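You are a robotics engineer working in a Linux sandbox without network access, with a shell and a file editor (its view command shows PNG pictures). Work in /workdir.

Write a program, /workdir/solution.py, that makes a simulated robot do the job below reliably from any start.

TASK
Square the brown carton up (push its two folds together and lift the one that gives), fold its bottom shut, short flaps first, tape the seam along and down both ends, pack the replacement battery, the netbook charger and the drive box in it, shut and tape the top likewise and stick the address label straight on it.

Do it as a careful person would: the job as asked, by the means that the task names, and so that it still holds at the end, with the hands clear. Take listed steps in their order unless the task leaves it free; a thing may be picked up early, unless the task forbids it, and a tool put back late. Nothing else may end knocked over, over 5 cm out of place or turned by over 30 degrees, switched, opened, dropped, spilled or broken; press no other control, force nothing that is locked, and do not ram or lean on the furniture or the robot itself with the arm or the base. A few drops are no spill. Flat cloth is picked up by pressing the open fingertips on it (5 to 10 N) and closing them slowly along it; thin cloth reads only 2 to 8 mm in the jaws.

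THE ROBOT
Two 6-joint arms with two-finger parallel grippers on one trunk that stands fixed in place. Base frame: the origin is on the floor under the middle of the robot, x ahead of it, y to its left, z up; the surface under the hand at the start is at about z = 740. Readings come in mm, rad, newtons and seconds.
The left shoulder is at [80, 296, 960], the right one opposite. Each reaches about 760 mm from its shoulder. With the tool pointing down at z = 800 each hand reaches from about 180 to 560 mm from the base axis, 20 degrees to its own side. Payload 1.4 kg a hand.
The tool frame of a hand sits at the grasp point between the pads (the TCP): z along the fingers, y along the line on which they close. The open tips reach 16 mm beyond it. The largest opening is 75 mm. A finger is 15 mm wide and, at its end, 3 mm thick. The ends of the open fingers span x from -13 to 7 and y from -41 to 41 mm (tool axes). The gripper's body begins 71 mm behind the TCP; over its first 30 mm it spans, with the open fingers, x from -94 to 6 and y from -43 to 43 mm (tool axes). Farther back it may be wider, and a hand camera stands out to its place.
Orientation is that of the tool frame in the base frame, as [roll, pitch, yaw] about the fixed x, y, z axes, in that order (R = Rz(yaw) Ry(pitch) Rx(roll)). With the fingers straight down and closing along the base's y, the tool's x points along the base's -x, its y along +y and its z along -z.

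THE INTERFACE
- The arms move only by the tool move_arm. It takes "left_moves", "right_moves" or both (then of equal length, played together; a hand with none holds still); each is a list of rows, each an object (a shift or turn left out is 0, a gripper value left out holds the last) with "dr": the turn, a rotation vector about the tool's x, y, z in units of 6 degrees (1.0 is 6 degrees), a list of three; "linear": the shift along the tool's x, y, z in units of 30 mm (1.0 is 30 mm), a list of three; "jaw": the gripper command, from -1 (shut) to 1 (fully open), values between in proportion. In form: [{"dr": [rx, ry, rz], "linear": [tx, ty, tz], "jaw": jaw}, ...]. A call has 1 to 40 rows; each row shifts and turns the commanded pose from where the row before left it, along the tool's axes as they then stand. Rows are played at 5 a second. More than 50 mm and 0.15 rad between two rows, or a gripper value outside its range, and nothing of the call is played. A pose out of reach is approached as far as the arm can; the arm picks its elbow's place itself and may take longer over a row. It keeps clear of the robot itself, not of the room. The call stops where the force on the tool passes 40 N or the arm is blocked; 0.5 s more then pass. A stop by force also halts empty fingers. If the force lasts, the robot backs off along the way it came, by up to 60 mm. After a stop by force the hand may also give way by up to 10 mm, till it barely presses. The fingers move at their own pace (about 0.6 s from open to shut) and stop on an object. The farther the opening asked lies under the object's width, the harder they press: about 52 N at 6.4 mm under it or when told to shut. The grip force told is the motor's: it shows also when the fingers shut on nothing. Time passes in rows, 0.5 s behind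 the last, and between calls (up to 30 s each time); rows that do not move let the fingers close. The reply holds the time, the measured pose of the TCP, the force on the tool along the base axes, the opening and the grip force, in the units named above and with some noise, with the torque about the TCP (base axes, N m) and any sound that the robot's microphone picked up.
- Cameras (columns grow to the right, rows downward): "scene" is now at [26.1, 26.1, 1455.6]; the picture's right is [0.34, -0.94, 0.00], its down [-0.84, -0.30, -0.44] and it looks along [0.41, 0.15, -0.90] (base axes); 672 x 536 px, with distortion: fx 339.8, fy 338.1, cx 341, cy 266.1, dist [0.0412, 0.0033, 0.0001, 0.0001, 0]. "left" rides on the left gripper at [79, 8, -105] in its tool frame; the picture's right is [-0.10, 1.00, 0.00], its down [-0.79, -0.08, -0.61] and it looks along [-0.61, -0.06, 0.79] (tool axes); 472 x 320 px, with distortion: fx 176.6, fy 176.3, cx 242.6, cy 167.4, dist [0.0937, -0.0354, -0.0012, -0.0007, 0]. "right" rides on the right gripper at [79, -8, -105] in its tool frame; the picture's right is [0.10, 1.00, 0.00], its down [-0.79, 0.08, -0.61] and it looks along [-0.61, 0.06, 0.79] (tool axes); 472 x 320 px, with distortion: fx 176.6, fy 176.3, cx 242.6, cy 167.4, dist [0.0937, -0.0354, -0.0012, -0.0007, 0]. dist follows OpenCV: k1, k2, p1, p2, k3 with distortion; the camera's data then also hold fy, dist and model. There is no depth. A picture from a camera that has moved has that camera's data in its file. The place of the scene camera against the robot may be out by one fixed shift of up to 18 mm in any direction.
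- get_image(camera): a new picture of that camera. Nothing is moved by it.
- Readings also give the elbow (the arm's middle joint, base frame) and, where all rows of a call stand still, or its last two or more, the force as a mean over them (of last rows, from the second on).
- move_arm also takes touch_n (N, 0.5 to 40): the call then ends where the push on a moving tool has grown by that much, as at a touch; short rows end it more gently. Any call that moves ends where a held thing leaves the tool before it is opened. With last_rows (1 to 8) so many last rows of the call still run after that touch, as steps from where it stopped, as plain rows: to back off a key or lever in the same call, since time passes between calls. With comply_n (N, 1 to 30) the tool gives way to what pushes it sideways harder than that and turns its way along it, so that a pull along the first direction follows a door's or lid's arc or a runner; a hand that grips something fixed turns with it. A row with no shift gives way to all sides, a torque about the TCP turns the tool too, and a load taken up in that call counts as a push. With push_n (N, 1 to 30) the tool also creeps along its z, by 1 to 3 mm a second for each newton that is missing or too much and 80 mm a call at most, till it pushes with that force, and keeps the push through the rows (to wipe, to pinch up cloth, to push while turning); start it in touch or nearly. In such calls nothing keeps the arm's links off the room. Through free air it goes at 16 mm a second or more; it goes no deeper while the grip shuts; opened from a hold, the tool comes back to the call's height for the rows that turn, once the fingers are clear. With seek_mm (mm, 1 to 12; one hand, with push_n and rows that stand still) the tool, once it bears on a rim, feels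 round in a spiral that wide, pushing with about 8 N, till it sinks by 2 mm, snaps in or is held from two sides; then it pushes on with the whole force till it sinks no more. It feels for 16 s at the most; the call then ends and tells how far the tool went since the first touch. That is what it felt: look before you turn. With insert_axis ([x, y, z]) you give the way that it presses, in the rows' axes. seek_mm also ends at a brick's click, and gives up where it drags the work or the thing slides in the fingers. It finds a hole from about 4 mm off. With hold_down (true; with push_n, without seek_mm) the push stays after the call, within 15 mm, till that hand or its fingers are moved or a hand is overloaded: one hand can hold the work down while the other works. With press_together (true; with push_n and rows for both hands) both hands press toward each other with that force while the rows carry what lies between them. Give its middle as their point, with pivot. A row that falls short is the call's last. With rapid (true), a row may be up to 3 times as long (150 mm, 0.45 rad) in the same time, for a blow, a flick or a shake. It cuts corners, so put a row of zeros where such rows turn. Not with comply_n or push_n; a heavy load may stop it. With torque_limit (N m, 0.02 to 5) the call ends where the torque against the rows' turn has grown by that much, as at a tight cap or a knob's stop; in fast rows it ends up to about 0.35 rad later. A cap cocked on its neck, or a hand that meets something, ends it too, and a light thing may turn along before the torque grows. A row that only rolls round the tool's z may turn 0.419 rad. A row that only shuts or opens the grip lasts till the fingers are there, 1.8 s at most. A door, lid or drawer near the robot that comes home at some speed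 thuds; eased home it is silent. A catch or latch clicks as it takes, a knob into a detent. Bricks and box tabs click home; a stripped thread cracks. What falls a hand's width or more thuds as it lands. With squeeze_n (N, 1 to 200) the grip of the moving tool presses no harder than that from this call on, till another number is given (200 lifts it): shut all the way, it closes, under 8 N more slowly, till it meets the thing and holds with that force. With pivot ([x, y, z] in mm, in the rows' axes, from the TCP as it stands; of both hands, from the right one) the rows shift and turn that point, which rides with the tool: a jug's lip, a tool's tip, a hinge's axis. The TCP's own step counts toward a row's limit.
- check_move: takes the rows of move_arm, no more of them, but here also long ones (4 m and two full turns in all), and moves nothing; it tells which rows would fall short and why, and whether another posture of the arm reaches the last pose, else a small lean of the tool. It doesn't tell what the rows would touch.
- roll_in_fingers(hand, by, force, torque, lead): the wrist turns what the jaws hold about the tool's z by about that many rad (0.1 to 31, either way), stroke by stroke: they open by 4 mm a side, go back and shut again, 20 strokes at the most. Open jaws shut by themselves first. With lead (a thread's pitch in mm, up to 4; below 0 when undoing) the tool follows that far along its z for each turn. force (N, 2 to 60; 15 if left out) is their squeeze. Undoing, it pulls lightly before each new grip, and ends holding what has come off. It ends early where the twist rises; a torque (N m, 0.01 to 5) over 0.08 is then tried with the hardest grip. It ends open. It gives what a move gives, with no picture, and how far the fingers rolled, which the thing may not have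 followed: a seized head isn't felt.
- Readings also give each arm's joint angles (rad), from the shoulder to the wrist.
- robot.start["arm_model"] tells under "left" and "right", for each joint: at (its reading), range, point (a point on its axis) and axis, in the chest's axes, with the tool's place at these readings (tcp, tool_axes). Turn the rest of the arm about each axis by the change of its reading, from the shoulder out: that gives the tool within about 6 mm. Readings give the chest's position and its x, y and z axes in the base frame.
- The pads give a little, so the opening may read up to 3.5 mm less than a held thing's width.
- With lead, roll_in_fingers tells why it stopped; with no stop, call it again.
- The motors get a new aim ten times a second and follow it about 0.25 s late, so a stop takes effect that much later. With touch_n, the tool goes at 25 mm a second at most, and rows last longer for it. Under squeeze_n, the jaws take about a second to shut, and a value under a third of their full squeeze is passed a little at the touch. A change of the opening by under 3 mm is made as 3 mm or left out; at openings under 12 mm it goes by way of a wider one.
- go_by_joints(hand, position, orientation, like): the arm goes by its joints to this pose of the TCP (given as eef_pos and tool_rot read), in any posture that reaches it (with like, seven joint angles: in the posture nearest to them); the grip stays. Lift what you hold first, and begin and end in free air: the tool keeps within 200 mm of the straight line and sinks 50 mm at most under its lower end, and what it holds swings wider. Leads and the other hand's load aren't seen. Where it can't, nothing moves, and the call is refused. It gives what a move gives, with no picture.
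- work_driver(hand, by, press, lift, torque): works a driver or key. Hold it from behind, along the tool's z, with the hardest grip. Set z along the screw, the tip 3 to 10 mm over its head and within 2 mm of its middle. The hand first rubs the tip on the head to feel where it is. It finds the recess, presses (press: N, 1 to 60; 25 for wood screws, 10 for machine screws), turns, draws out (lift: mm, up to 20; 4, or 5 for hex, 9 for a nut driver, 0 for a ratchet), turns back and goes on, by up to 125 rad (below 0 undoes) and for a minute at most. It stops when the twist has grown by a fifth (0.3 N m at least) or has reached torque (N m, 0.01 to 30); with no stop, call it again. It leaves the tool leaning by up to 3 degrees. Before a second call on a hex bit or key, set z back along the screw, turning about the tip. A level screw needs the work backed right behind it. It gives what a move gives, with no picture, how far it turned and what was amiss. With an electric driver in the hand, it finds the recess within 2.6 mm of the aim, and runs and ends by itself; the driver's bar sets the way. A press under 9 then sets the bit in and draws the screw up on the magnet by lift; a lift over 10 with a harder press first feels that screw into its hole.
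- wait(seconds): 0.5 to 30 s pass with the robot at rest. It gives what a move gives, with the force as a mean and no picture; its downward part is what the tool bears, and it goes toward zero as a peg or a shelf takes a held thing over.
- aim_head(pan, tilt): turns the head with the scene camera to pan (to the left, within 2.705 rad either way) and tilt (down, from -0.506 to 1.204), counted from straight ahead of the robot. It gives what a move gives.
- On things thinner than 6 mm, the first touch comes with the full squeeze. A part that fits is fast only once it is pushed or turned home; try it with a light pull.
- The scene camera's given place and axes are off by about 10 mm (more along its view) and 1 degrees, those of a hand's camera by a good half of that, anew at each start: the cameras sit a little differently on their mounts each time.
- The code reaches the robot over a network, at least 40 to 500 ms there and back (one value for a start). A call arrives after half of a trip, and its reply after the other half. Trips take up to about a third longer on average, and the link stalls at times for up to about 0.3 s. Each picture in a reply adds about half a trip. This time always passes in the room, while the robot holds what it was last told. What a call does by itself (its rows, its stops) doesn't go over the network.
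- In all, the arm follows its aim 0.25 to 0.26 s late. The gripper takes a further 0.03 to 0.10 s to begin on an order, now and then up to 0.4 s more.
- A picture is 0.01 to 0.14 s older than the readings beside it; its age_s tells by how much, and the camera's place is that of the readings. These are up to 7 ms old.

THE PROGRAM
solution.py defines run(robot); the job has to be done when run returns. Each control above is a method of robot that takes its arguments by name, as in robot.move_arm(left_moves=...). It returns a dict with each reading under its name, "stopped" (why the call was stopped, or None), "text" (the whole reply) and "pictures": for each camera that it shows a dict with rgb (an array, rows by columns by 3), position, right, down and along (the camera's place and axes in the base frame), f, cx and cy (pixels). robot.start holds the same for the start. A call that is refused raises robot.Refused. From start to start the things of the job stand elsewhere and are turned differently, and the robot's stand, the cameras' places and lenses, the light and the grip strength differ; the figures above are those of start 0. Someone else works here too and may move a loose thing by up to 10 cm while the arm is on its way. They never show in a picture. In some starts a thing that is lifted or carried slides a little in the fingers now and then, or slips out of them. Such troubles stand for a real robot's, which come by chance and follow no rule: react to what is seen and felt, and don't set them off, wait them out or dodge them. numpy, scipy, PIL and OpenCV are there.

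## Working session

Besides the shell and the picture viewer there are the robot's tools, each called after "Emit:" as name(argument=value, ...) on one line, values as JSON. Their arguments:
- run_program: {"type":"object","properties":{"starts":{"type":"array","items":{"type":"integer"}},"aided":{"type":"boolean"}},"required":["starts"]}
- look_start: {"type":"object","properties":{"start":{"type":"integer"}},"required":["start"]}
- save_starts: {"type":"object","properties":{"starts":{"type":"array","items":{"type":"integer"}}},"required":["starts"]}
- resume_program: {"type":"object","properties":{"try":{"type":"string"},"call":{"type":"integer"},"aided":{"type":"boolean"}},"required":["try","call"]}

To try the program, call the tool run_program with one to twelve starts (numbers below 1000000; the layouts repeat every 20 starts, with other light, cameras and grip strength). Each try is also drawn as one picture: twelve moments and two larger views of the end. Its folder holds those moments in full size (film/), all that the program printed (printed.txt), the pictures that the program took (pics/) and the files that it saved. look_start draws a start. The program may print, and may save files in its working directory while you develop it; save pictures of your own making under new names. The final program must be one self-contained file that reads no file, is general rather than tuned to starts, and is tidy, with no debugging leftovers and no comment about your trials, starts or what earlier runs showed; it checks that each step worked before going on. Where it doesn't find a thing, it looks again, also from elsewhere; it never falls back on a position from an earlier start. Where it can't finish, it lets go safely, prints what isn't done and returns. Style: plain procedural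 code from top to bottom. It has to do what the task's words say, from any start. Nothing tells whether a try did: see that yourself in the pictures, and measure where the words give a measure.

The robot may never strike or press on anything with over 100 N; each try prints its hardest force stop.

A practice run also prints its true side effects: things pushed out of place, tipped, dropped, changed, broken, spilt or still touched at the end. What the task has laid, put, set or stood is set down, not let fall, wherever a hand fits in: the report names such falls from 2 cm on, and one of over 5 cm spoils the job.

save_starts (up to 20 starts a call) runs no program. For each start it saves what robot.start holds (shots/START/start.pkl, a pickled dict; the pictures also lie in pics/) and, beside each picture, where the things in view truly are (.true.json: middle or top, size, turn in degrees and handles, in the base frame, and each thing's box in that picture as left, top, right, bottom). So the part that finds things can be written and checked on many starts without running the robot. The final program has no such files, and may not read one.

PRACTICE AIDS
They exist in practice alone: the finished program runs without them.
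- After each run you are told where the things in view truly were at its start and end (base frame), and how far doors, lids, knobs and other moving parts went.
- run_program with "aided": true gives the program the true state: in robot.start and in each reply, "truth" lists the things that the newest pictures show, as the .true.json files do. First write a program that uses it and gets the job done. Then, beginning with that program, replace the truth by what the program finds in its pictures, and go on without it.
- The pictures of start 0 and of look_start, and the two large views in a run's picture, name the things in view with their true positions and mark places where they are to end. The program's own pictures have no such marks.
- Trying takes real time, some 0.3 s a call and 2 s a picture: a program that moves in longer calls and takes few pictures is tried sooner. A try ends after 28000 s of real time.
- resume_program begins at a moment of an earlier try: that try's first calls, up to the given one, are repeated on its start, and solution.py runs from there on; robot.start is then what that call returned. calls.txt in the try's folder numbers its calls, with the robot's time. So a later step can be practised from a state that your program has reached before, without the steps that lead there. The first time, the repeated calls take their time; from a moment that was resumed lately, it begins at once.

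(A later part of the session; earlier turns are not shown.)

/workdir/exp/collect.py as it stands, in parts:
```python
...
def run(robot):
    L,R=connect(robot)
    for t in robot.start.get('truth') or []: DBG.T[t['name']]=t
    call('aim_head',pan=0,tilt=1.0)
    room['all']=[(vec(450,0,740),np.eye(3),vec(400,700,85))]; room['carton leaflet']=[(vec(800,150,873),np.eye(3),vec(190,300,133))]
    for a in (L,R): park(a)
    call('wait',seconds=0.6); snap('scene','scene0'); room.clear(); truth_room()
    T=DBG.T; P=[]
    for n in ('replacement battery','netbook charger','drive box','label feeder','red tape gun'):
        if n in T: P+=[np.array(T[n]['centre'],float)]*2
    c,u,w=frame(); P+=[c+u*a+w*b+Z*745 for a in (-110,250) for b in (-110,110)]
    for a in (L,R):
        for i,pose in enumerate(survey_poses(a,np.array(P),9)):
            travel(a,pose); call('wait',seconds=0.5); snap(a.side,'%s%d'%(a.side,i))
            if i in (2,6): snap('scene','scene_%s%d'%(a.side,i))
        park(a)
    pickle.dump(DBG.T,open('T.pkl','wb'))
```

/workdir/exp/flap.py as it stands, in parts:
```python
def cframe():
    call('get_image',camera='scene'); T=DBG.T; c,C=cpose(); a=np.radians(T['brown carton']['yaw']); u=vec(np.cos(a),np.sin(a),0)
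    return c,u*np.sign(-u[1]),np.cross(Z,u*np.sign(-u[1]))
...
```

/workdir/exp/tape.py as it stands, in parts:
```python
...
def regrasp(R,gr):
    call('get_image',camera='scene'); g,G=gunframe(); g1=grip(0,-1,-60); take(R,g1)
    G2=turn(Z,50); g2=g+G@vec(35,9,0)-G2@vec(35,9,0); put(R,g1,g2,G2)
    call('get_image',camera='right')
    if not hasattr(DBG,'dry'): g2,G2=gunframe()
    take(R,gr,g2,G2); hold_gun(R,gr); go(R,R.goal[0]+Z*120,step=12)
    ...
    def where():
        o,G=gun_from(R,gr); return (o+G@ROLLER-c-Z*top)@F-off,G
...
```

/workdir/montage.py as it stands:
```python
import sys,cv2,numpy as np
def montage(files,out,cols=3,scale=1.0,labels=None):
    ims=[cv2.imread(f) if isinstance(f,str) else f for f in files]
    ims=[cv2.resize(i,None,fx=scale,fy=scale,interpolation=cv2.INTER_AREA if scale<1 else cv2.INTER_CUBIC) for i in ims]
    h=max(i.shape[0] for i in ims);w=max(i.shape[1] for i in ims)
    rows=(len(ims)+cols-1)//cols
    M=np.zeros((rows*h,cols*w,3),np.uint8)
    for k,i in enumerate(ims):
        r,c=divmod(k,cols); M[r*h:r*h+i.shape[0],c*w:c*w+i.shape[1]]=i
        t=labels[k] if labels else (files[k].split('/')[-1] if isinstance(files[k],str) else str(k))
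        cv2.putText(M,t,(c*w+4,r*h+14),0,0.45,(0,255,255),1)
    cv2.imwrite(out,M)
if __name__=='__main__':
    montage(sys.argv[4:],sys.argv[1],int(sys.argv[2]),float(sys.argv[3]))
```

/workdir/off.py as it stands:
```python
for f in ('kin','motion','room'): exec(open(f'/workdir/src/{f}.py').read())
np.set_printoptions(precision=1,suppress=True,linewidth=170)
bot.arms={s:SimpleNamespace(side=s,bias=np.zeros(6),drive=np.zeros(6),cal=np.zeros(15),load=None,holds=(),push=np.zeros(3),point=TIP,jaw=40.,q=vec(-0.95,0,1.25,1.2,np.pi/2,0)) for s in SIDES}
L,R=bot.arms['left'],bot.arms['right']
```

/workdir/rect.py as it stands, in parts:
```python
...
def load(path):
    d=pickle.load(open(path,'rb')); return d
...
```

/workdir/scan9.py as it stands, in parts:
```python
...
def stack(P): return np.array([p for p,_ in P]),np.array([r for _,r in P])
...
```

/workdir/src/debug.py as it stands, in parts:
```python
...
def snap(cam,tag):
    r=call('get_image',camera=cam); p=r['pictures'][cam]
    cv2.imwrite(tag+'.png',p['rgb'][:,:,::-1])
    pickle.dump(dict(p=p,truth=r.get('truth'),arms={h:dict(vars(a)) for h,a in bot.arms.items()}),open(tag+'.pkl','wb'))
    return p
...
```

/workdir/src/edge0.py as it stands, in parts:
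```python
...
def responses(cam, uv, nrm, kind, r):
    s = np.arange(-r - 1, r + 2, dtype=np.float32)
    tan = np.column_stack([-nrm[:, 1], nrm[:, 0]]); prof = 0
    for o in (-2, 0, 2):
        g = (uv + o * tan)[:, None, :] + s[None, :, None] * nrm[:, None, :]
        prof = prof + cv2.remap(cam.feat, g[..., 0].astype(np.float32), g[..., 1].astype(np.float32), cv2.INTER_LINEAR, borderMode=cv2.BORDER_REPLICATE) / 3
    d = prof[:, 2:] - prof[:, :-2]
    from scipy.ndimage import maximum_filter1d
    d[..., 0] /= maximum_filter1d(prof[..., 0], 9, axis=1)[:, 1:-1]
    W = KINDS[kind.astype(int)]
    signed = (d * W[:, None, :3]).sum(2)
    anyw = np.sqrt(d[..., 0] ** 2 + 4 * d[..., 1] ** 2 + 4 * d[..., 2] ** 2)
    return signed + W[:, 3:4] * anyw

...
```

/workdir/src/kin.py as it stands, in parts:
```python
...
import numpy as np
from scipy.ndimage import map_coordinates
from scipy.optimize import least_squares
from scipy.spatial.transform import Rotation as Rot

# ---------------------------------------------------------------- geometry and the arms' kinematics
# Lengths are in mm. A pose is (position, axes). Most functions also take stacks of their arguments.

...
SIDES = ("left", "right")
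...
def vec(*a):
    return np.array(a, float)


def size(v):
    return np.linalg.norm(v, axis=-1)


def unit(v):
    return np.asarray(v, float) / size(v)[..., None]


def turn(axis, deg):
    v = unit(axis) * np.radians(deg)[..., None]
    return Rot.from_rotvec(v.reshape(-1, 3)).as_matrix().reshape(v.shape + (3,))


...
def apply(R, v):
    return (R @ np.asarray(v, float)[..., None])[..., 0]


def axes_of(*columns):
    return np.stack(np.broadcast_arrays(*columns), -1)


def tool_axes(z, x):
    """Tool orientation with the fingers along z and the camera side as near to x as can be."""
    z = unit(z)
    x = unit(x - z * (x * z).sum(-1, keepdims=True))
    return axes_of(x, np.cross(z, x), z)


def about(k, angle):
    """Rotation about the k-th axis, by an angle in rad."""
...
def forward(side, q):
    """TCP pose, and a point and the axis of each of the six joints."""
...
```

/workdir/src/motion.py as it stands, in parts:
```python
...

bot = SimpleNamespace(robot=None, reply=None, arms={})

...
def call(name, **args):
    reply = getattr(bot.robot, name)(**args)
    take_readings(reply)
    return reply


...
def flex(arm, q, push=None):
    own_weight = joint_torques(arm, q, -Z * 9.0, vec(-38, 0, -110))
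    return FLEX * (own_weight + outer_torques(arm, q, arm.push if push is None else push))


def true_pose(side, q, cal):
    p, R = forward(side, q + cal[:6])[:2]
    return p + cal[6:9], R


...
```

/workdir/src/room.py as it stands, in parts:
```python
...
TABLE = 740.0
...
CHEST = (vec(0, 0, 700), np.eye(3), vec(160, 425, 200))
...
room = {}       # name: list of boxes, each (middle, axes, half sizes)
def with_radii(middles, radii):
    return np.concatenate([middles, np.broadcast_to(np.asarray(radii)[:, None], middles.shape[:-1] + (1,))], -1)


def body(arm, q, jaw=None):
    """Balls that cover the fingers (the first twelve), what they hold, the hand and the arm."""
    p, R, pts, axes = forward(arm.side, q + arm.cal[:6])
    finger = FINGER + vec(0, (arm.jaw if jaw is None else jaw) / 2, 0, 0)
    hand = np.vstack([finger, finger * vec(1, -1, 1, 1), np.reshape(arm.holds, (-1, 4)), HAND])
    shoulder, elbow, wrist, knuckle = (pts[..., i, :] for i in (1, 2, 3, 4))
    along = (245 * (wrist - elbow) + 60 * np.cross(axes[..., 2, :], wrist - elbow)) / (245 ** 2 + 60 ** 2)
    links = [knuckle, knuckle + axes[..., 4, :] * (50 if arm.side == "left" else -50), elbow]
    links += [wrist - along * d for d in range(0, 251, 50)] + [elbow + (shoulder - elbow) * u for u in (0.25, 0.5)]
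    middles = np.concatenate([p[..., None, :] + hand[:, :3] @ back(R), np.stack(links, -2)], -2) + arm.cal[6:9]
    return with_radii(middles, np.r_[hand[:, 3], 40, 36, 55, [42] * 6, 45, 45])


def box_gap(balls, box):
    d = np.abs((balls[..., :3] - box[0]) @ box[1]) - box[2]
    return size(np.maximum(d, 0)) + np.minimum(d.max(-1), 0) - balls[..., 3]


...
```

View /workdir/tmp/m.png

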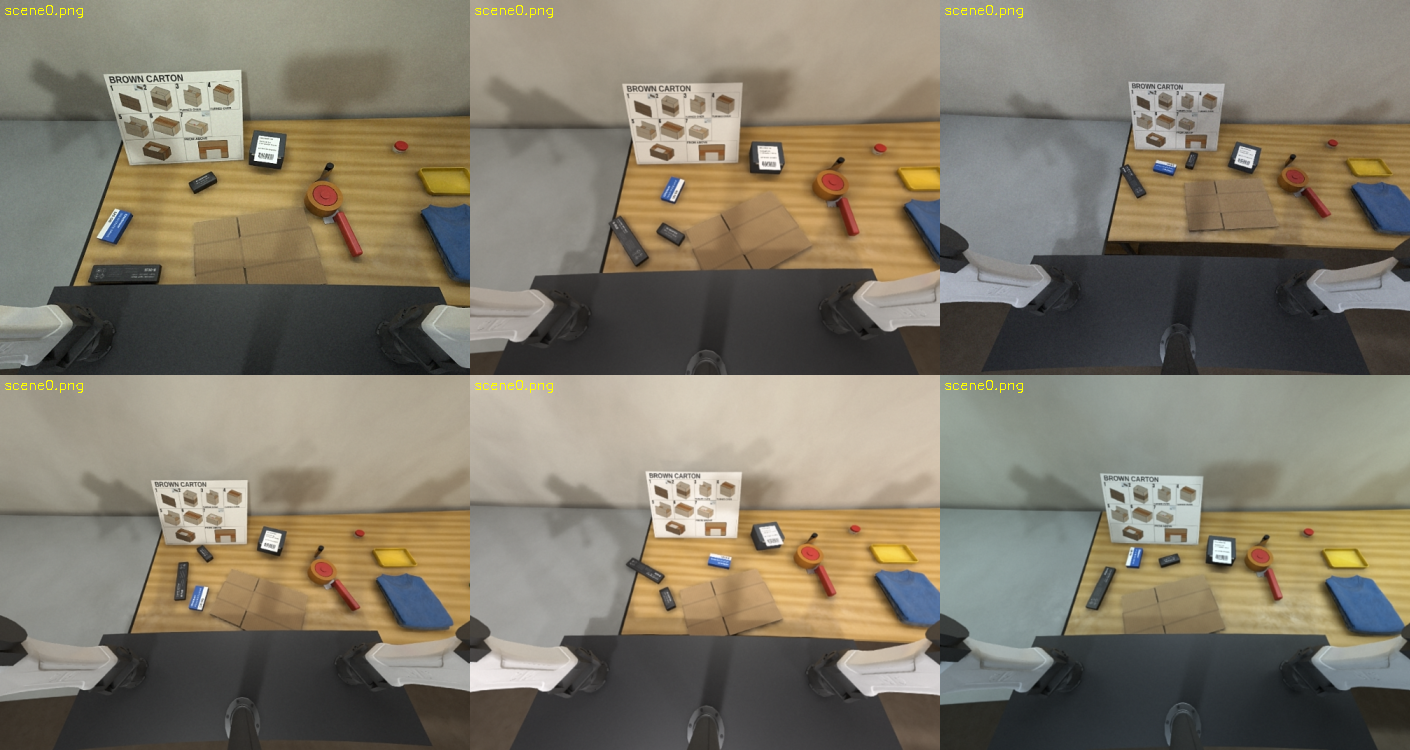

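```bash
cd /workdir && cat > src/things.py <<'E'

# ---------------------------------------------------------------- the things of the job

DARK, WHITE, CARD, RED, BLUE, PAPER, ROLL = range(7)
# How brightness, green / blue and red / green change from a thing of each kind to what lies round it.
CONTRAST = np.array([(1.6, 0.4, 0), (-1.6, 0, 0), (0.8, 7, -3.5), (0, 0, -2.5), (0, 2, 0), (-2.5, 1.5, 0), (0.8, 0, -3)])
HALF = vec(113, 73, 45.5)       # half the squared carton: along the seam, across it, along its walls
FLAP = 70.0
things = {}


def part(middle, half, kind, bevel=0.5, axes=np.eye(3)):
    return np.array(middle, float), axes, np.array(half, float), kind, bevel


MODELS = {
    "battery": [part((0, 0, 9), (93.5, 22.7, 8.8), DARK, 2)],
    "charger": [part((0, 0, 14), (45.5, 19.5, 13.5), DARK, 4)],
    "drive box": [part((0, 0, 11), (50, 28, 11), BLUE)],
    "feeder": [part((0, 0, 37), (60, 59, 37), DARK, 3), part((0, -26, 75), (38, 57, 0.2), WHITE)],
    "gun": [part((35, 9, 29), (53.5, 53.5, 24), ROLL, 53.5), part((35, 9, 55), (37, 37, 1), RED, 37),
            part((-89, -17.5, 29), (65, 11, 15), RED, 5), part((142, -50, 29), (12, 12, 28), DARK, 12)],
    "leaflet": [part((0, -28, 133), (210, 149, 1), PAPER, 0.5, turn(X, 63))],
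    "flat carton": [part((140, 0, 6), (111, 116, 6), CARD), part((-40, 0, 4), (71, 113, 4), CARD)],
}


def new_thing(name, x=0.0, y=0.0, yaw=0.0):
    things[name] = SimpleNamespace(name=name, state=vec(x, y, yaw), model=MODELS.get(name), held=None)
    return things[name]


def frame_of(thing, state=None):
    """The thing's place on the table and its axes."""
    x, y, yaw = (thing.state if state is None else state)[:3]
    return vec(x, y, TABLE), about(2, np.radians(yaw))


def parts_of(thing, state=None):
    state = thing.state if state is None else state
    origin, axes = frame_of(thing, state)
    model = thing.model(state[3:]) if callable(thing.model) else thing.model
    return [(origin + axes @ middle, axes @ own, *rest) for middle, own, *rest in model]
E
cat > src/vision.py <<'E'

# ---------------------------------------------------------------- seeing

def view_from(reply, camera):
    picture = reply["pictures"][camera]
    rgb = cv2.GaussianBlur(picture["rgb"].astype(np.float32), (0, 0), 0.7) + 8
    view = SimpleNamespace(
        camera=camera, f=vec(picture["f"], picture.get("fy", picture["f"])), c=vec(picture["cx"], picture["cy"]),
        dist=np.array(picture.get("dist", [0.0] * 5)), position=np.array(picture["position"], float),
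        axes=Rot.from_matrix(axes_of(picture["right"], picture["down"], picture["along"])).as_matrix(),
        colours=np.dstack([rgb.mean(2), np.log(rgb[..., 1] / rgb[..., 2]), np.log(rgb[..., 0] / rgb[..., 1])]),
        arms={side: (arm.q + flex(arm, arm.q), arm.width) for side, arm in bot.arms.items()}, nudge=np.zeros(6))
    if camera in SIDES:
        p, R = forward(camera, bot.arms[camera].q)[:2]
        view.position, view.axes = (view.position - p) @ R, R.T @ view.axes
    return view


def look(camera):
    call("wait", seconds=0.5)
    return view_from(call("get_image", camera=camera), camera)


def shifted(pose, by):
    return pose[0] + by[:3], Rot.from_rotvec(by[3:]).as_matrix() @ pose[1]


def camera_pose(view):
    if view.camera == "scene":
        return shifted((view.position, view.axes), bot.scene_cal + view.nudge)
    cal = bot.arms[view.camera].cal
    p, R = true_pose(view.camera, view.arms[view.camera][0], cal)
    position, axes = shifted((view.position, view.axes), cal[9:])
    return shifted((p + R @ position, R @ axes), view.nudge)


def project(view, pose, points):
    d = (points - pose[0]) @ pose[1]
    x, y = np.moveaxis(d[..., :2] / np.maximum(d[..., 2:], 1e-3), -1, 0)
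    k1, k2, p1, p2, k3 = view.dist
    r2 = np.minimum(x * x + y * y, 3.0)
    g = 1 + r2 * (k1 + r2 * (k2 + r2 * k3))
    bent = np.stack([x * g + 2 * p1 * x * y + p2 * (r2 + 2 * x * x), y * g + p1 * (r2 + 2 * y * y) + 2 * p2 * x * y], -1)
    return np.where(x[..., None] ** 2 + y[..., None] ** 2 < 4, view.c + view.f * bent, -99)


def sample(image, pixels, blank=0):
    at = pixels.reshape(-1, 2).astype(np.float32)
    padded = np.resize(at, (len(at) // 1000 + 1, 1000, 2))
    values = cv2.remap(image, padded, None, cv2.INTER_LINEAR, borderValue=blank)
    return values.reshape((-1,) + image.shape[2:])[:len(at)].reshape(pixels.shape[:-1] + image.shape[2:])


def hit_distance(eye, rays, box):
    """How far along unit rays a box is met (infinite where it is not)."""
    start, way = (eye - box[0]) @ box[1], rays @ box[1] + 1e-9
    a, b = (-box[2] - start) / way, (box[2] - start) / way
    enter, leave = np.minimum(a, b).max(-1), np.maximum(a, b).min(-1)
    return np.where((enter < leave) & (leave > 0), enter, np.inf)


def open_pixels(view):
    """1 where the robot itself is not in the picture, else 0."""
    rows, columns = view.colours.shape[:2]
    grid = np.dstack(np.meshgrid(np.arange(1.5, columns, 4), np.arange(1.5, rows, 4)))
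    flat = cv2.undistortPoints(((grid - view.c) / view.f).reshape(-1, 1, 2), np.eye(3), view.dist)[:, 0]
    eye, axes = camera_pose(view)
    rays = unit(np.c_[flat, np.ones(len(flat))]) @ axes.T
    balls = np.vstack([body(bot.arms[side], q, width, holds=()) for side, (q, width) in view.arms.items()])
    to = balls[:, :3] - eye
    balls, to = balls[size(to) > balls[:, 3] + 25], to[size(to) > balls[:, 3] + 25]
    clear = (rays @ to.T < np.sqrt(size(to) ** 2 - (balls[:, 3] + 2) ** 2)).all(1) & np.isinf(hit_distance(eye, rays, CHEST))
    mask = cv2.resize(clear.reshape(grid.shape[:2]).astype(np.float32), (columns, rows))
    return cv2.erode(mask, np.ones((7, 7)), borderValue=0)


def silhouette(piece, eye, spacing):
    """Points round a part as it is seen from the eye, with the outward direction at each."""
    middle, axes, half, _, bevel = piece
    a = np.radians(np.arange(5.625, 360, 11.25))
    ring = np.c_[np.cos(a), np.sin(a)] * bevel + np.sign(np.c_[np.cos(a), np.sin(a)]) * (half[:2] - bevel)
    corners = middle + np.vstack([np.c_[ring, np.full(len(a), z)] for z in (-half[2], half[2])]) @ axes.T
    d = (corners - eye) @ tool_axes(middle - eye, vec(0.6, 0.7, 0.3))
    hull = cv2.convexHull((1000 * d[:, :2] / np.maximum(d[:, 2:], 1)).astype(np.float32), returnPoints=False)[:, 0]
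    start, edge = corners[hull], corners[np.roll(hull, -1)] - corners[hull]
    ends = np.cumsum(size(edge))
    at = np.arange(spacing / 2, ends[-1], spacing)
    i = np.searchsorted(ends, at)
    points = start[i] + edge[i] * (1 - (ends[i] - at) / size(edge[i]))[:, None]
    outward = unit(np.cross(edge[i], points - eye))
    return points, outward * np.sign(((points - middle) * outward).sum(1))[:, None]


def outline(parts, eye, spacing, others=()):
    """Visible edge points of a thing's parts: the points, their outward directions and the number of their part."""
    points, outward = zip(*[silhouette(piece, eye, spacing) for piece in parts])
    number = np.repeat(np.arange(len(parts)), [len(p) for p in points])
    points, outward = np.vstack(points), np.vstack(outward)
    kinds, rays = np.array([piece[3] for piece in parts])[number], unit(points + 4 * outward - eye)
    keep = np.ones(len(points), bool)
    for k, piece in enumerate(list(parts) + list(others)):
        met = hit_distance(eye, rays, (piece[0], piece[1], piece[2] - piece[4] * vec(0.12, 0.12, 0)))
        keep &= (number == k) | np.isinf(met) | ((met > size(points - eye) - 1) & (kinds != piece[3]))
    return points[keep], outward[keep], number[keep]


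def contrast(view, pose, points, outward, kinds, mask, reach=3.0):
    """How much the picture looks like an edge at each point, from -1 to 1, and how far the point is in view."""
    pixels = project(view, pose, points)
    step = reach * unit(project(view, pose, points + outward) - pixels + 1e-9)
    inner, outer = sample(view.colours, pixels - step, 1), sample(view.colours, pixels + step, 1)
    change = outer - inner
    change[..., 0] = np.log(np.maximum(outer[..., 0], 1) / np.maximum(inner[..., 0], 1))
    seen = sample(mask, pixels)
    return np.clip((change * CONTRAST[kinds]).sum(-1), -1, 1) * seen, seen


def other_parts(thing):
    return [piece for t in things.values() if t is not thing and not t.held for piece in parts_of(t)]


def search(view, thing, xs, ys, yaws):
    """Put the thing at that place within the ranges where the picture fits it best, and tell how well."""
    pose, mask, best = camera_pose(view), open_pixels(view), (-1.0, thing.state)
    taken = other_parts(thing)
    tiles = [np.array_split(np.arange(*span, 5.0), np.ceil((span[1] - span[0]) / 170)) for span in (xs, ys)]
    for tile in [np.dstack(np.meshgrid(x, y, 0.0)).reshape(-1, 3) for x in tiles[0] for y in tiles[1]]:
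        middle = tile.mean(0)
        for box in taken:
            tile = tile[box_gap(with_radii(tile + Z * (TABLE + 5), np.full(len(tile), 12)), box) > 0]
        for yaw in yaws if len(tile) else ():
            parts = parts_of(thing, np.r_[middle[:2], yaw, thing.state[3:]])
            points, outward, number = outline(parts, pose[0], max(p[2].max() for p in parts) / 5)
            kinds = np.array([p[3] for p in parts])[number]
            fit, seen = contrast(view, pose, points + (tile - middle)[:, None], outward, kinds, mask)
            score = fit.sum(1) / np.maximum(seen.sum(1), 0.7 * len(points))
            if score.max() > best[0]:
                best = score.max(), np.r_[tile[score.argmax(), :2], yaw, thing.state[3:]]
    thing.state = best[1]
    return best[0]


def edge_marks(view, thing, mask, reach):
    """Where the picture shows the thing's edges, looking up to reach pixels from where they should be."""
    pose, parts = camera_pose(view), parts_of(thing)
    spacing = 4.5 * size(parts[0][0] - pose[0]) / view.f[0]
    points, outward, number = outline(parts, pose[0], spacing, other_parts(thing))
    seen = sample(mask, project(view, pose, points)) > 0.99
    points, outward, number = points[seen], outward[seen], number[seen]
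    pixels = project(view, pose, points)
    along = unit(project(view, pose, points + unit(np.cross(outward, points - pose[0]))) - pixels)
    normal = along[:, ::-1] * vec(1, -1)
    normal *= np.sign(((project(view, pose, points + outward) - pixels) * normal).sum(1))[:, None]
    offsets = np.arange(-reach - 1, reach + 2)
    profile = sum(sample(view.colours, (pixels + k * along)[:, None] + offsets[:, None] * normal[:, None], 1) for k in (-1.5, 0, 1.5)) / 3
    change = profile[:, 2:] - profile[:, :-2]
    change[..., 0] /= maximum_filter1d(profile[..., 0], 9, axis=1)[:, 1:-1] + 1
    strength = (change * CONTRAST[[parts[k][3] for k in number], None].reshape(-1, 1, 3)).sum(-1)
    peak = np.pad((strength[:, 1:-1] >= strength[:, :-2]) & (strength[:, 1:-1] >= strength[:, 2:]), ((0, 0), (1, 1)))
    k = np.clip((peak * strength * np.exp(-(offsets[1:-1] / reach) ** 2)).argmax(1), 1, 2 * reach - 1)
    before, top, after = (strength[np.arange(len(k)), k + i] for i in (-1, 0, 1))
    shift = k - reach + np.clip((before - after) / np.minimum(2 * (before - 2 * top + after), -1e-6), -1, 1)
    weight = np.clip((top - 0.08) / 0.25, 0, 1) * peak[np.arange(len(k)), k]
    own = np.array([(point - parts[k][0]) @ parts[k][1] for point, k in zip(points, number)]).reshape(-1, 3)
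    return SimpleNamespace(own=own, number=number, pixels=pixels + shift[:, None] * normal, normal=normal, weight=weight)


def edge_errors(view, pose, parts, marks):
    middles, axes = (np.array([p[i] for p in parts])[marks.number] for i in (0, 1))
    return ((project(view, pose, middles + apply(axes, marks.own)) - marks.pixels) * marks.normal).sum(1)


def adjust(views, shown, free, reaches=(6, 4, 3)):
    """Change the free arrays till the edges of the shown things lie where the views have them.

    Each entry of free is (array, expected values, their spread). Tells the share of edges that fit in each view."""
    expected, spread = (np.concatenate([np.broadcast_to(f[i], f[0].shape) for f in free]) for i in (1, 2))

    def errors(x):
        for (array, _, _), values in zip(free, np.split(expected + x * spread, np.cumsum([len(f[0]) for f in free]))):
            array[:] = values
        parts = [parts_of(thing) for thing in shown]
        return [np.concatenate([edge_errors(view, pose, p, m) for p, m in zip(parts, row)])
                for view, pose, row in zip(views, map(camera_pose, views), marks)]

    x = (np.concatenate([f[0] for f in free]) - expected) / spread
    for reach in reaches:
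        marks = [[edge_marks(view, thing, mask, reach) for thing in shown] for view, mask in zip(views, map(open_pixels, views))]
        weights = [np.concatenate([m.weight for m in row]) for row in marks]
        e = np.concatenate(errors(x))
        slope = np.column_stack([(np.concatenate(errors(x + 1e-3 * step)) - e) / 1e-3 for step in np.eye(len(x))])
        change = np.zeros(len(x))
        for scale in np.geomspace(reach, max(0.5, reach / 6), 8):
            w = np.concatenate(weights) / (1 + ((e + slope @ change) / scale) ** 2)
            change = -np.linalg.solve(slope.T @ (slope * w[:, None]) + np.eye(len(x)), slope.T @ (e * w) + x)
        x = x + change
        left = errors(x)
    return [((np.abs(e) < 1) & (w > 0.2)).sum() / max(len(e), 20) for e, w in zip(left, weights)]


def find_all(view):
    """Find every thing on the table in the scene picture."""
    places = {"leaflet": ((640, 900), (-50, 350), np.arange(-99, -80, 3)),
              "feeder": ((450, 830), (-400, 100), np.arange(-125, -54, 7)),
              "gun": ((280, 640), (-620, -180), np.arange(-30, 41, 5)),
              "flat carton": ((180, 580), (-240, 200), np.arange(-126, -54, 3))}
    for name in ("leaflet", "feeder", "gun", "flat carton", "drive box", "battery", "charger"):
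        thing = new_thing(name)
        xs, ys, yaws = places.get(name, ((170, 730), (-300, 500), np.arange(0, 180, 6 if name == "battery" else 12)))
        score = search(view, thing, xs, ys, yaws)
        fit = adjust([view], [thing], [(thing.state, thing.state.copy(), 15.0)])[0]
        thing.info = (score, fit)
E
python3 - <<'E'
s=open('/workdir/src/kin.py').read().replace("from scipy.ndimage import map_coordinates\nfrom scipy.optimize import least_squares\n","from scipy.ndimage import maximum_filter1d\n"); open('/workdir/src/kin.py','w').write(s)
s=open('/workdir/src/room.py').read().replace("def body(arm, q, jaw=None):","def body(arm, q, jaw=None, holds=None):").replace("np.reshape(arm.holds, (-1, 4))","np.reshape(arm.holds if holds is None else holds, (-1, 4))"); open('/workdir/src/room.py','w').write(s)
s=open('/workdir/src/motion.py').read().replace("bot = SimpleNamespace(robot=None, reply=None, arms={})","bot = SimpleNamespace(robot=None, reply=None, arms={}, scene_cal=np.zeros(6))"); open('/workdir/src/motion.py','w').write(s)
E
cat > vo.py <<'E'
"""offline vision helpers"""
exec(open('/workdir/off.py').read())
for f in ('things','vision'): exec(open(f'/workdir/src/{f}.py').read())
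import pickle,time,sys,glob
from montage import montage
NAMES={'battery':'replacement battery','charger':'netbook charger','drive box':'drive box','feeder':'label feeder','gun':'red tape gun','leaflet':'carton leaflet','flat carton':'brown carton'}
def load_view(path,camera):
    d=pickle.load(open(path,'rb'))
    for h,a in bot.arms.items(): vars(a).update({k:v for k,v in d['arms'][h].items() if k!='cal'})
    v=view_from({'pictures':{camera:d['p']}},camera); v.rgb=d['p']['rgb']; v.truth=d.get('truth'); return v
def drawn(view,k=2,shown=None,crop=True):
    im=cv2.resize(view.rgb[:,:,::-1],None,fx=k,fy=k,interpolation=cv2.INTER_CUBIC); mask=open_pixels(view); pose=camera_pose(view); U=[]
    cs=cv2.findContours((cv2.resize(mask,None,fx=k,fy=k)>.99).astype('u1'),cv2.RETR_LIST,cv2.CHAIN_APPROX_SIMPLE)[0]; cv2.drawContours(im,cs,-1,(255,0,255),1)
    for t in shown or things.values():
        m=edge_marks(view,t,mask,3); e=edge_errors(view,pose,parts_of(t),m)
        for u,e_,w in zip(m.pixels+m.normal*e[:,None],e,m.weight):
            u=(u+.5)*k-.5; U.append(u); cv2.circle(im,tuple((u*16).astype(int)),14,(0,255,0) if abs(e_)<1 and w>.2 else (0,0,255),-1,cv2.LINE_AA,4)
    if crop and U: lo=np.maximum(np.min(U,0)-25,0).astype(int); hi=(np.max(U,0)+25).astype(int); im=im[lo[1]:hi[1],lo[0]:hi[0]]
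    return im
def truth_of(run):
    T={}
    for f in sorted(glob.glob(f'/workdir/runs/{run}/*.pkl')):
        d=pickle.load(open(f,'rb'))
        for t in d.get('truth') or []: T[t['name']]=t
    return T
def state_err(t,T):
    q=T.get(NAMES[t.name])
    if not q: return vec(np.nan,np.nan,np.nan)
    return vec(*(t.state[:2]-q['centre'][:2]),(t.state[2]-q['yaw']+90)%180-90)
E
cat > t1.py <<'E'
exec(open('vo.py').read()); ims=[]
for s in map(int,sys.argv[1:]):
    things.clear(); v=load_view(f'runs/044_start{s}/scene0.pkl','scene'); t0=time.time(); find_all(v); T=truth_of(f'044_start{s}')
    print(s,'%.0fs'%(time.time()-t0),*['%s %.2f/%.2f %s'%(t.name[:3],*t.info,state_err(t,T).round()) for t in things.values()]); ims.append(drawn(v,2))
montage(ims[:4],'tmp/m.png',2,0.85)
E
python3 t1.py 0 9 13 4
```

```text
0 11s lea 0.69/0.43 [  6. -11.   2.] fee 0.83/0.63 [ 14. -17.   1.] gun 0.81/0.58 [  1. -23.   1.] fla 0.41/0.44 [  23. -139.   -4.] dri 0.95/1.00 [-5. -2.  1.] bat 0.73/1.00 [-9. -6. -0.] cha 1.00/0.00 [150. 182. -50.]
9 10s lea 0.81/0.64 [-5. -3. -1.] fee 0.88/0.77 [-12.  -2.  -0.] gun 0.85/0.71 [-13.  -2.  -1.] fla 0.62/0.75 [-7.  3. -1.] dri 0.97/1.00 [-8. -1. -0.] bat 0.95/0.97 [-7.  1. -1.] cha 0.94/0.00 [386.   9.  33.]
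13 10s lea 0.74/0.61 [10. -5.  1.] fee 0.91/0.82 [ 7. -5.  0.] gun 0.87/0.78 [ 9. -6.  0.] fla 0.45/0.72 [ 8. -4. -0.] dri 0.97/1.00 [10. -0. -0.] bat 0.90/1.00 [ 4. -1.  0.] cha 0.99/1.00 [ 7. -4.  1.]
4 10s lea 0.81/0.70 [ 9. 20.  1.] fee 0.95/0.79 [12. 18.  1.] gun 0.84/0.77 [18. 15.  1.] fla 0.42/0.56 [10. 16.  1.] dri 0.96/1.00 [ 7. 16.  1.] bat 0.65/0.93 [ 2. 12.  1.] cha 0.98/0.00 [374.  84.  13.]
```

View /workdir/tmp/m.png

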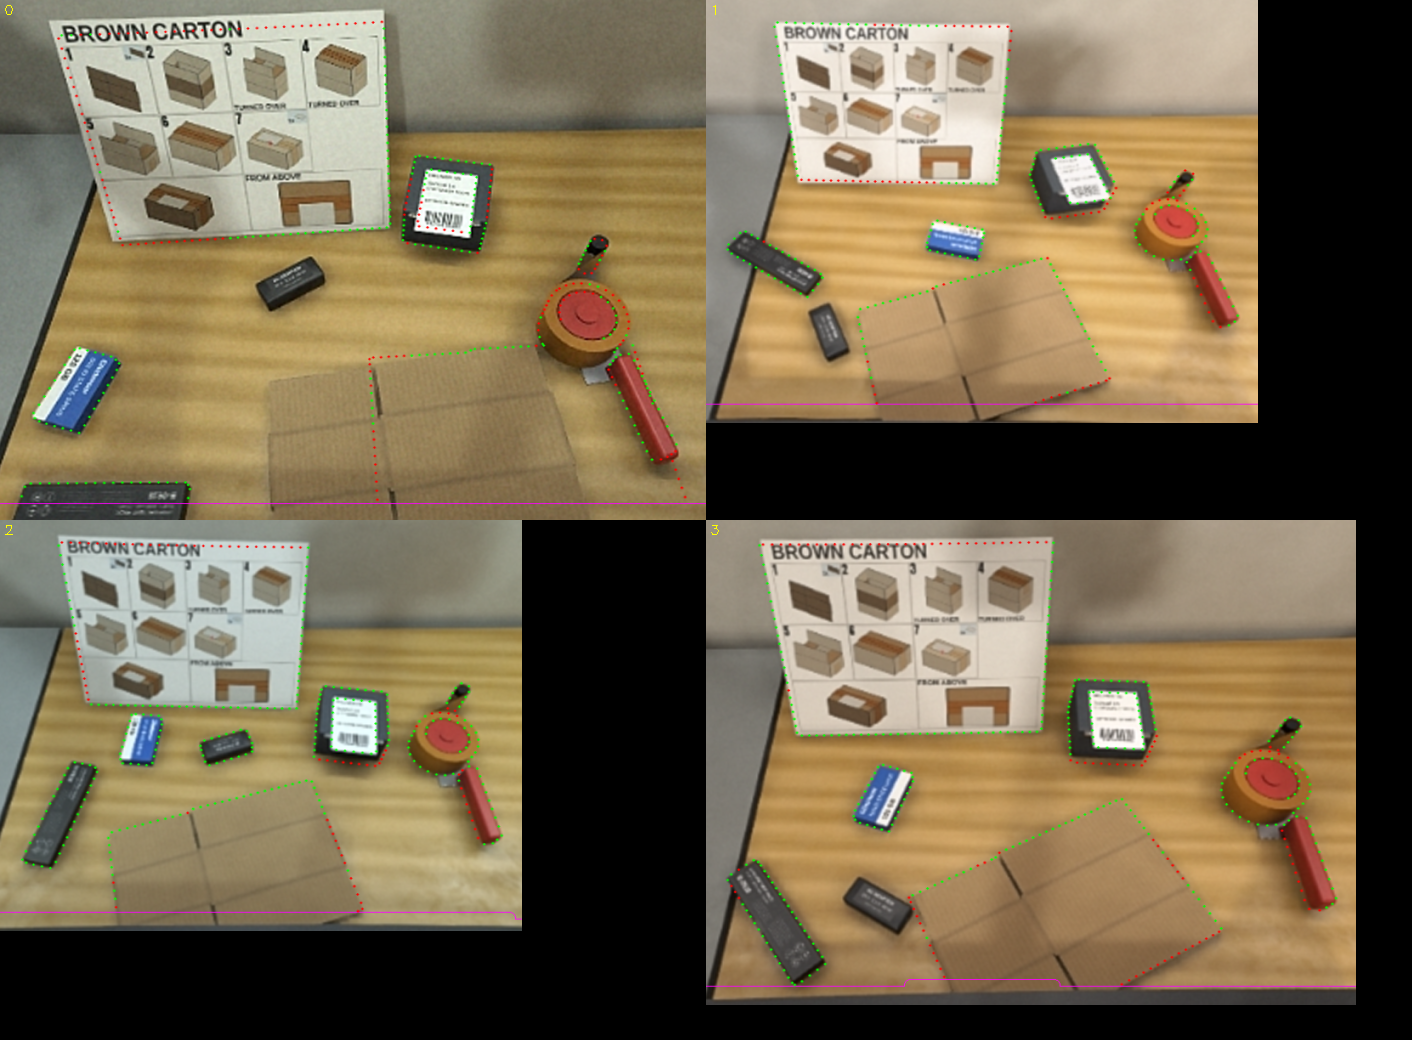

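```bash
cd /workdir && cat > t2.py <<'E'
exec(open('vo.py').read()); np.set_printoptions(precision=2)
D={}
for s in (0,1,2,4,5,6,9,11,12,13,17):
    things.clear(); bot.scene_cal[:]=0; v=load_view(f'runs/044_start{s}/scene0.pkl','scene'); T=truth_of(f'044_start{s}')
    for n,m in NAMES.items():
        if m in T: new_thing(n,*T[m]['centre'][:2],T[m]['yaw'])
    adjust([v],[things[n] for n in ('battery','charger','drive box','feeder')],[(bot.scene_cal,0,vec(15,15,15,.02,.02,.02))],(12,9,6,4,3))
    pose,mask=camera_pose(v),open_pixels(v); row=[]
    for t in things.values():
        P=parts_of(t); pts,out,num=outline(P,pose[0],6,other_parts(t)); px=project(v,pose,pts); ok=sample(mask,px)>.99
        st=unit(project(v,pose,pts+out)-px)*(4 if 'carton' in t.name else 2.5)
        a,b=sample(v.colours,px-st,1),sample(v.colours,px+st,1); d=b-a; d[:,0]=np.log(b[:,0]/a[:,0])
        for k in set(num): D.setdefault((t.name,k*(t.name!='flat carton')),[]).append(d[ok&(num==k)])
    print(s,bot.scene_cal[:3].round(),np.degrees(bot.scene_cal[3:]),'card',np.median(D['flat carton',0][-2],0))
for k,d in D.items():
    d=np.vstack(d); m=np.median(d,0); d=d[(abs(d-m)<4*1.5*np.median(abs(d-m),0)).all(1)]; C=np.cov(d.T); w=np.linalg.solve(C+np.diag([.1,.01,.01])**2,m); print(k,m,np.sqrt(np.diag(C)),'lda',w/(w@m),'snr',np.sqrt(w@m).round(1))
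E
python3 t2.py
```

```text
0 [ 22.   7. -18.] [ 0.5   0.75 -0.02] card [0.07 0.08 0.  ]
1 [-6.  1. 10.] [ 0.97  0.27 -0.58] card [0.03 0.14 0.01]
2 [-1.  5. 19.] [-0.26  0.91  0.48] card [0.05 0.09 0.01]
4 [-4. -6.  2.] [-0.15  0.31 -1.1 ] card [0.04 0.1  0.  ]
5 [ 21.   4. -10.] [-0.27  0.53  0.12] card [0.07 0.06 0.  ]
6 [-8.  7.  3.] [-0.92  0.59  0.83] card [0.02 0.13 0.01]
9 [ 3. -6. -6.] [ 0.13 -0.55  0.56] card [0.04 0.1  0.  ]
11 [ 7. 16.  6.] [-0.47  0.55  0.04] card [0.05 0.13 0.02]
12 [-16.   3.  24.] [-0.25  0.37 -0.14] card [0.04 0.09 0.  ]
13 [ 4.  7. -2.] [-0.18  0.55 -0.19] card [0.11 0.07 0.  ]
17 [-9. -3. 19.] [-0.74  0.51 -0.33] card [0.02 0.08 0.  ]
('battery', np.int64(0)) [0.65 0.29 0.13] [0.24 0.14 0.07] lda [0.9  0.75 1.57] snr 3.6
('charger', np.int64(0)) [0.82 0.28 0.12] [0.31 0.14 0.07] lda [0.7  0.53 2.23] snr 7.1
('drive box', np.int64(0)) [0.02 0.79 0.43] [0.45 0.21 0.16] lda [-0.31  2.6  -2.42] snr 7.3
('feeder', np.int64(0)) [0.47 0.42 0.17] [0.22 0.16 0.08] lda [ 0.63  3.41 -4.23] snr 3.8
('feeder', np.int64(1)) [-1.05 -0.03 -0.03] [0.27 0.05 0.04] lda [-0.84 -0.48 -3.32] snr 4.5
('gun', np.int64(0)) [ 0.17 -0.27 -0.18] [0.31 0.16 0.06] lda [-0.96 -1.06 -5.  ] snr 3.5
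('gun', np.int64(1)) [ 0.12  0.54 -0.51] [0.03 0.05 0.05] lda [ 0.08  1.   -0.89] snr 13.8
('gun', np.int64(2)) [ 0.3   0.1  -0.55] [0.21 0.18 0.1 ] lda [ 0.17  0.63 -1.6 ] snr 6.9
('gun', np.int64(3)) [ 0.84 -0.   -0.05] [0.44 0.25 0.12] lda [ 1.06  0.02 -2.27] snr 2.2
('leaflet', np.int64(0)) [-0.4   0.09  0.06] [0.29 0.2  0.09] lda [-1.88 -8.68 19.08] snr 1.5
('flat carton', np.int64(0)) [0.06 0.09 0.01] [0.1  0.06 0.02] lda [  0.77  11.53 -20.61] snr 2.1
```

```bash
cd /workdir && python3 - <<'E'
s=open('src/things.py').read()
s=s.replace("[(1.6, 0.4, 0), (-1.6, 0, 0), (0.8, 7, -3.5), (0, 0, -2.5), (0, 2, 0), (-2.5, 1.5, 0), (0.8, 0, -3)]","[(1.2, 0.6, 0.6), (-1.3, 0, 0), (0.8, 11, -18), (0.2, 0.6, -2), (0, 1.8, -0.5), (-2.5, 1.5, 0), (0, -1, -4.5)]")
s=s.replace("part((-40, 0, 4), (71, 113, 4), CARD)],","part((-40, 0, 4), (71, 113, 4), CARD),\n                    part((30, 80, 12.5), (2, 33, 0.1), DARK), part((30, -80, 12.5), (2, 33, 0.1), DARK)],")
open('src/things.py','w').write(s)
s=open('src/vision.py').read()
a=s.index("def contrast("); b=s.index("def other_parts")
s=s[:a]+'''def contrast(view, pose, parts, points, outward, number, mask):
    """How much the picture looks like an edge at each point, from -1 to 1, and how far the point is in view."""
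    narrow = np.array([piece[2][:2].min() for piece in parts])[number, None]
    depth = np.minimum(narrow, 5 + narrow / 14)
    inside, outside = project(view, pose, points - outward * depth), project(view, pose, points + outward * np.maximum(depth, 6))
    inner, outer = sample(view.colours, inside, 1), sample(view.colours, outside, 1)
    change = outer - inner
    change[..., 0] = np.log(np.maximum(outer[..., 0], 1) / np.maximum(inner[..., 0], 1))
    seen = sample(mask, inside)
    return np.clip((change * CONTRAST[[parts[k][3] for k in number]]).sum(-1), -1, 1) * seen, seen


'''+s[b:]
s=s.replace('''    taken = other_parts(thing)
''','''    for piece in other_parts(thing):
        cv2.fillConvexPoly(mask, project(view, pose, silhouette(piece, pose[0], 5)[0]).round().astype(np.int32), 0)
''').replace('''        for box in taken:
            tile = tile[box_gap(with_radii(tile + Z * (TABLE + 5), np.full(len(tile), 12)), box) > 0]
        for yaw in yaws if len(tile) else ():''','''        for yaw in yaws:''').replace('''            kinds = np.array([p[3] for p in parts])[number]
            fit, seen = contrast(view, pose, points + (tile - middle)[:, None], outward, kinds, mask)''','''            fit, seen = contrast(view, pose, parts, points + (tile - middle)[:, None], outward, number, mask)''')
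open('src/vision.py','w').write(s)
E
python3 t1.py 0 1 2 4 5 6 8 9 11 12 13 17
```

```text
0 12s lea 0.88/0.59 [  9. -12.   1.] fee 0.91/0.73 [ 14. -17.   1.] gun 0.89/0.61 [  2. -23.   0.] fla 0.63/0.57 [  1. -12.  -0.] dri 0.88/0.87 [-6. -3.  1.] bat 0.72/1.00 [-9. -6. -0.] cha 0.98/1.00 [ 2. -8.  1.]
1 11s lea 0.94/0.94 [ 3. -6.  1.] fee 0.93/0.75 [ 5. -5. -1.] gun 0.90/0.80 [12. -6.  1.] fla 0.77/0.70 [ 0. -8.  0.] dri 0.80/1.00 [  1. -11.   1.] bat 0.90/0.93 [ -5. -13.   1.] cha 0.95/1.00 [ -1. -16.   2.]
2 12s lea 0.93/0.80 [ 9. -8. -0.] fee 0.83/0.61 [ 0. -3. -2.] gun 0.86/0.63 [ 2.  5. -1.] fla 0.61/0.50 [ 6. -2. -0.] dri 0.87/1.00 [ 8. -8. -1.] bat 0.93/0.83 [ 9. -9.  0.] cha 0.97/0.77 [10. -6.  1.]
4 12s lea 0.95/0.70 [ 9. 20.  1.] fee 0.96/0.76 [12. 18.  1.] gun 0.89/0.73 [18. 15.  1.] fla 0.66/0.65 [ 9. 14.  1.] dri 0.85/1.00 [ 7. 16.  1.] bat 0.71/0.33 [  -5. -168.   18.] cha 0.63/0.56 [-49. 122. -25.]
5 11s lea 0.93/0.59 [-0. -3.  1.] fee 0.94/0.84 [-3. -5.  0.] gun 0.90/0.89 [ -7. -10.   1.] fla 0.64/0.44 [-13.  -1.  -0.] dri 0.86/1.00 [-1.  3.  0.] bat 0.81/0.81 [-6.  7.  0.] cha 0.96/1.00 [-10.   3.  -0.]
6 11s lea 0.91/0.63 [19. -9. -1.] fee 0.95/0.81 [ 7. -3. -1.] gun 0.91/0.80 [ 4.  3. -2.] fla 0.82/0.61 [11.  0. -1.] dri 0.87/1.00 [20. -3. -1.] bat 0.84/0.94 [21. -1. -1.] cha 0.88/0.95 [15. -4. -1.]
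8 11s lea 0.89/0.48 [nan nan nan] fee 0.93/0.78 [nan nan nan] gun 0.92/0.83 [nan nan nan] fla 0.60/0.70 [nan nan nan] dri 0.76/0.92 [-3.  2. -0.] bat 0.95/1.00 [-5.  4.  1.] cha 0.95/0.95 [3. 4. 1.]
9 11s lea 0.89/0.63 [-5. -3. -1.] fee 0.88/0.73 [-12.  -3.  -1.] gun 0.87/0.76 [-12.  -2.  -1.] fla 0.74/0.79 [-8.  4. -0.] dri 0.82/1.00 [-8. -1. -1.] bat 0.88/0.88 [-6.  2. -1.] cha 0.83/0.96 [-6.  3. -1.]
11 12s lea 0.94/0.71 [  4. -11.   0.] fee 0.96/0.75 [ -4. -10.  -1.] gun 0.88/0.67 [-2. -5. -1.] fla 0.81/0.70 [ -1. -10.   1.] dri 0.86/1.00 [ 3. -9. -0.] bat 0.83/1.00 [ -1. -11.  -0.] cha 0.92/0.92 [  0. -11.   1.]
12 11s lea 0.87/0.69 [ 5. -8. -0.] fee 0.89/0.52 [4. 6. 1.] gun 0.82/0.52 [12. 12. -0.] fla 0.72/0.61 [13. -3.  0.] dri 0.89/0.97 [ 8. -1.  0.] bat 0.84/0.62 [14. -8.  1.] cha 0.96/0.66 [12. -4. -2.]
13 12s lea 0.94/0.61 [10. -5.  1.] fee 0.94/0.79 [ 7. -5.  0.] gun 0.86/0.76 [10. -6.  0.] fla 0.68/0.84 [ 8. -4. -1.] dri 0.84/1.00 [10. -0. -0.] bat 0.92/1.00 [ 4. -1.  0.] cha 0.99/1.00 [ 7. -4.  1.]
17 12s lea 0.87/0.78 [ 4. 17. -0.] fee 0.96/0.67 [ 1. 20. -1.] gun 0.88/0.58 [ 8. 26. -1.] fla 0.64/0.49 [ 7. 15. -0.] dri 0.88/1.00 [ 7. 12.  1.] bat 0.96/0.82 [10.  9.  0.] cha 0.93/0.74 [ 5. 16.  4.]
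```

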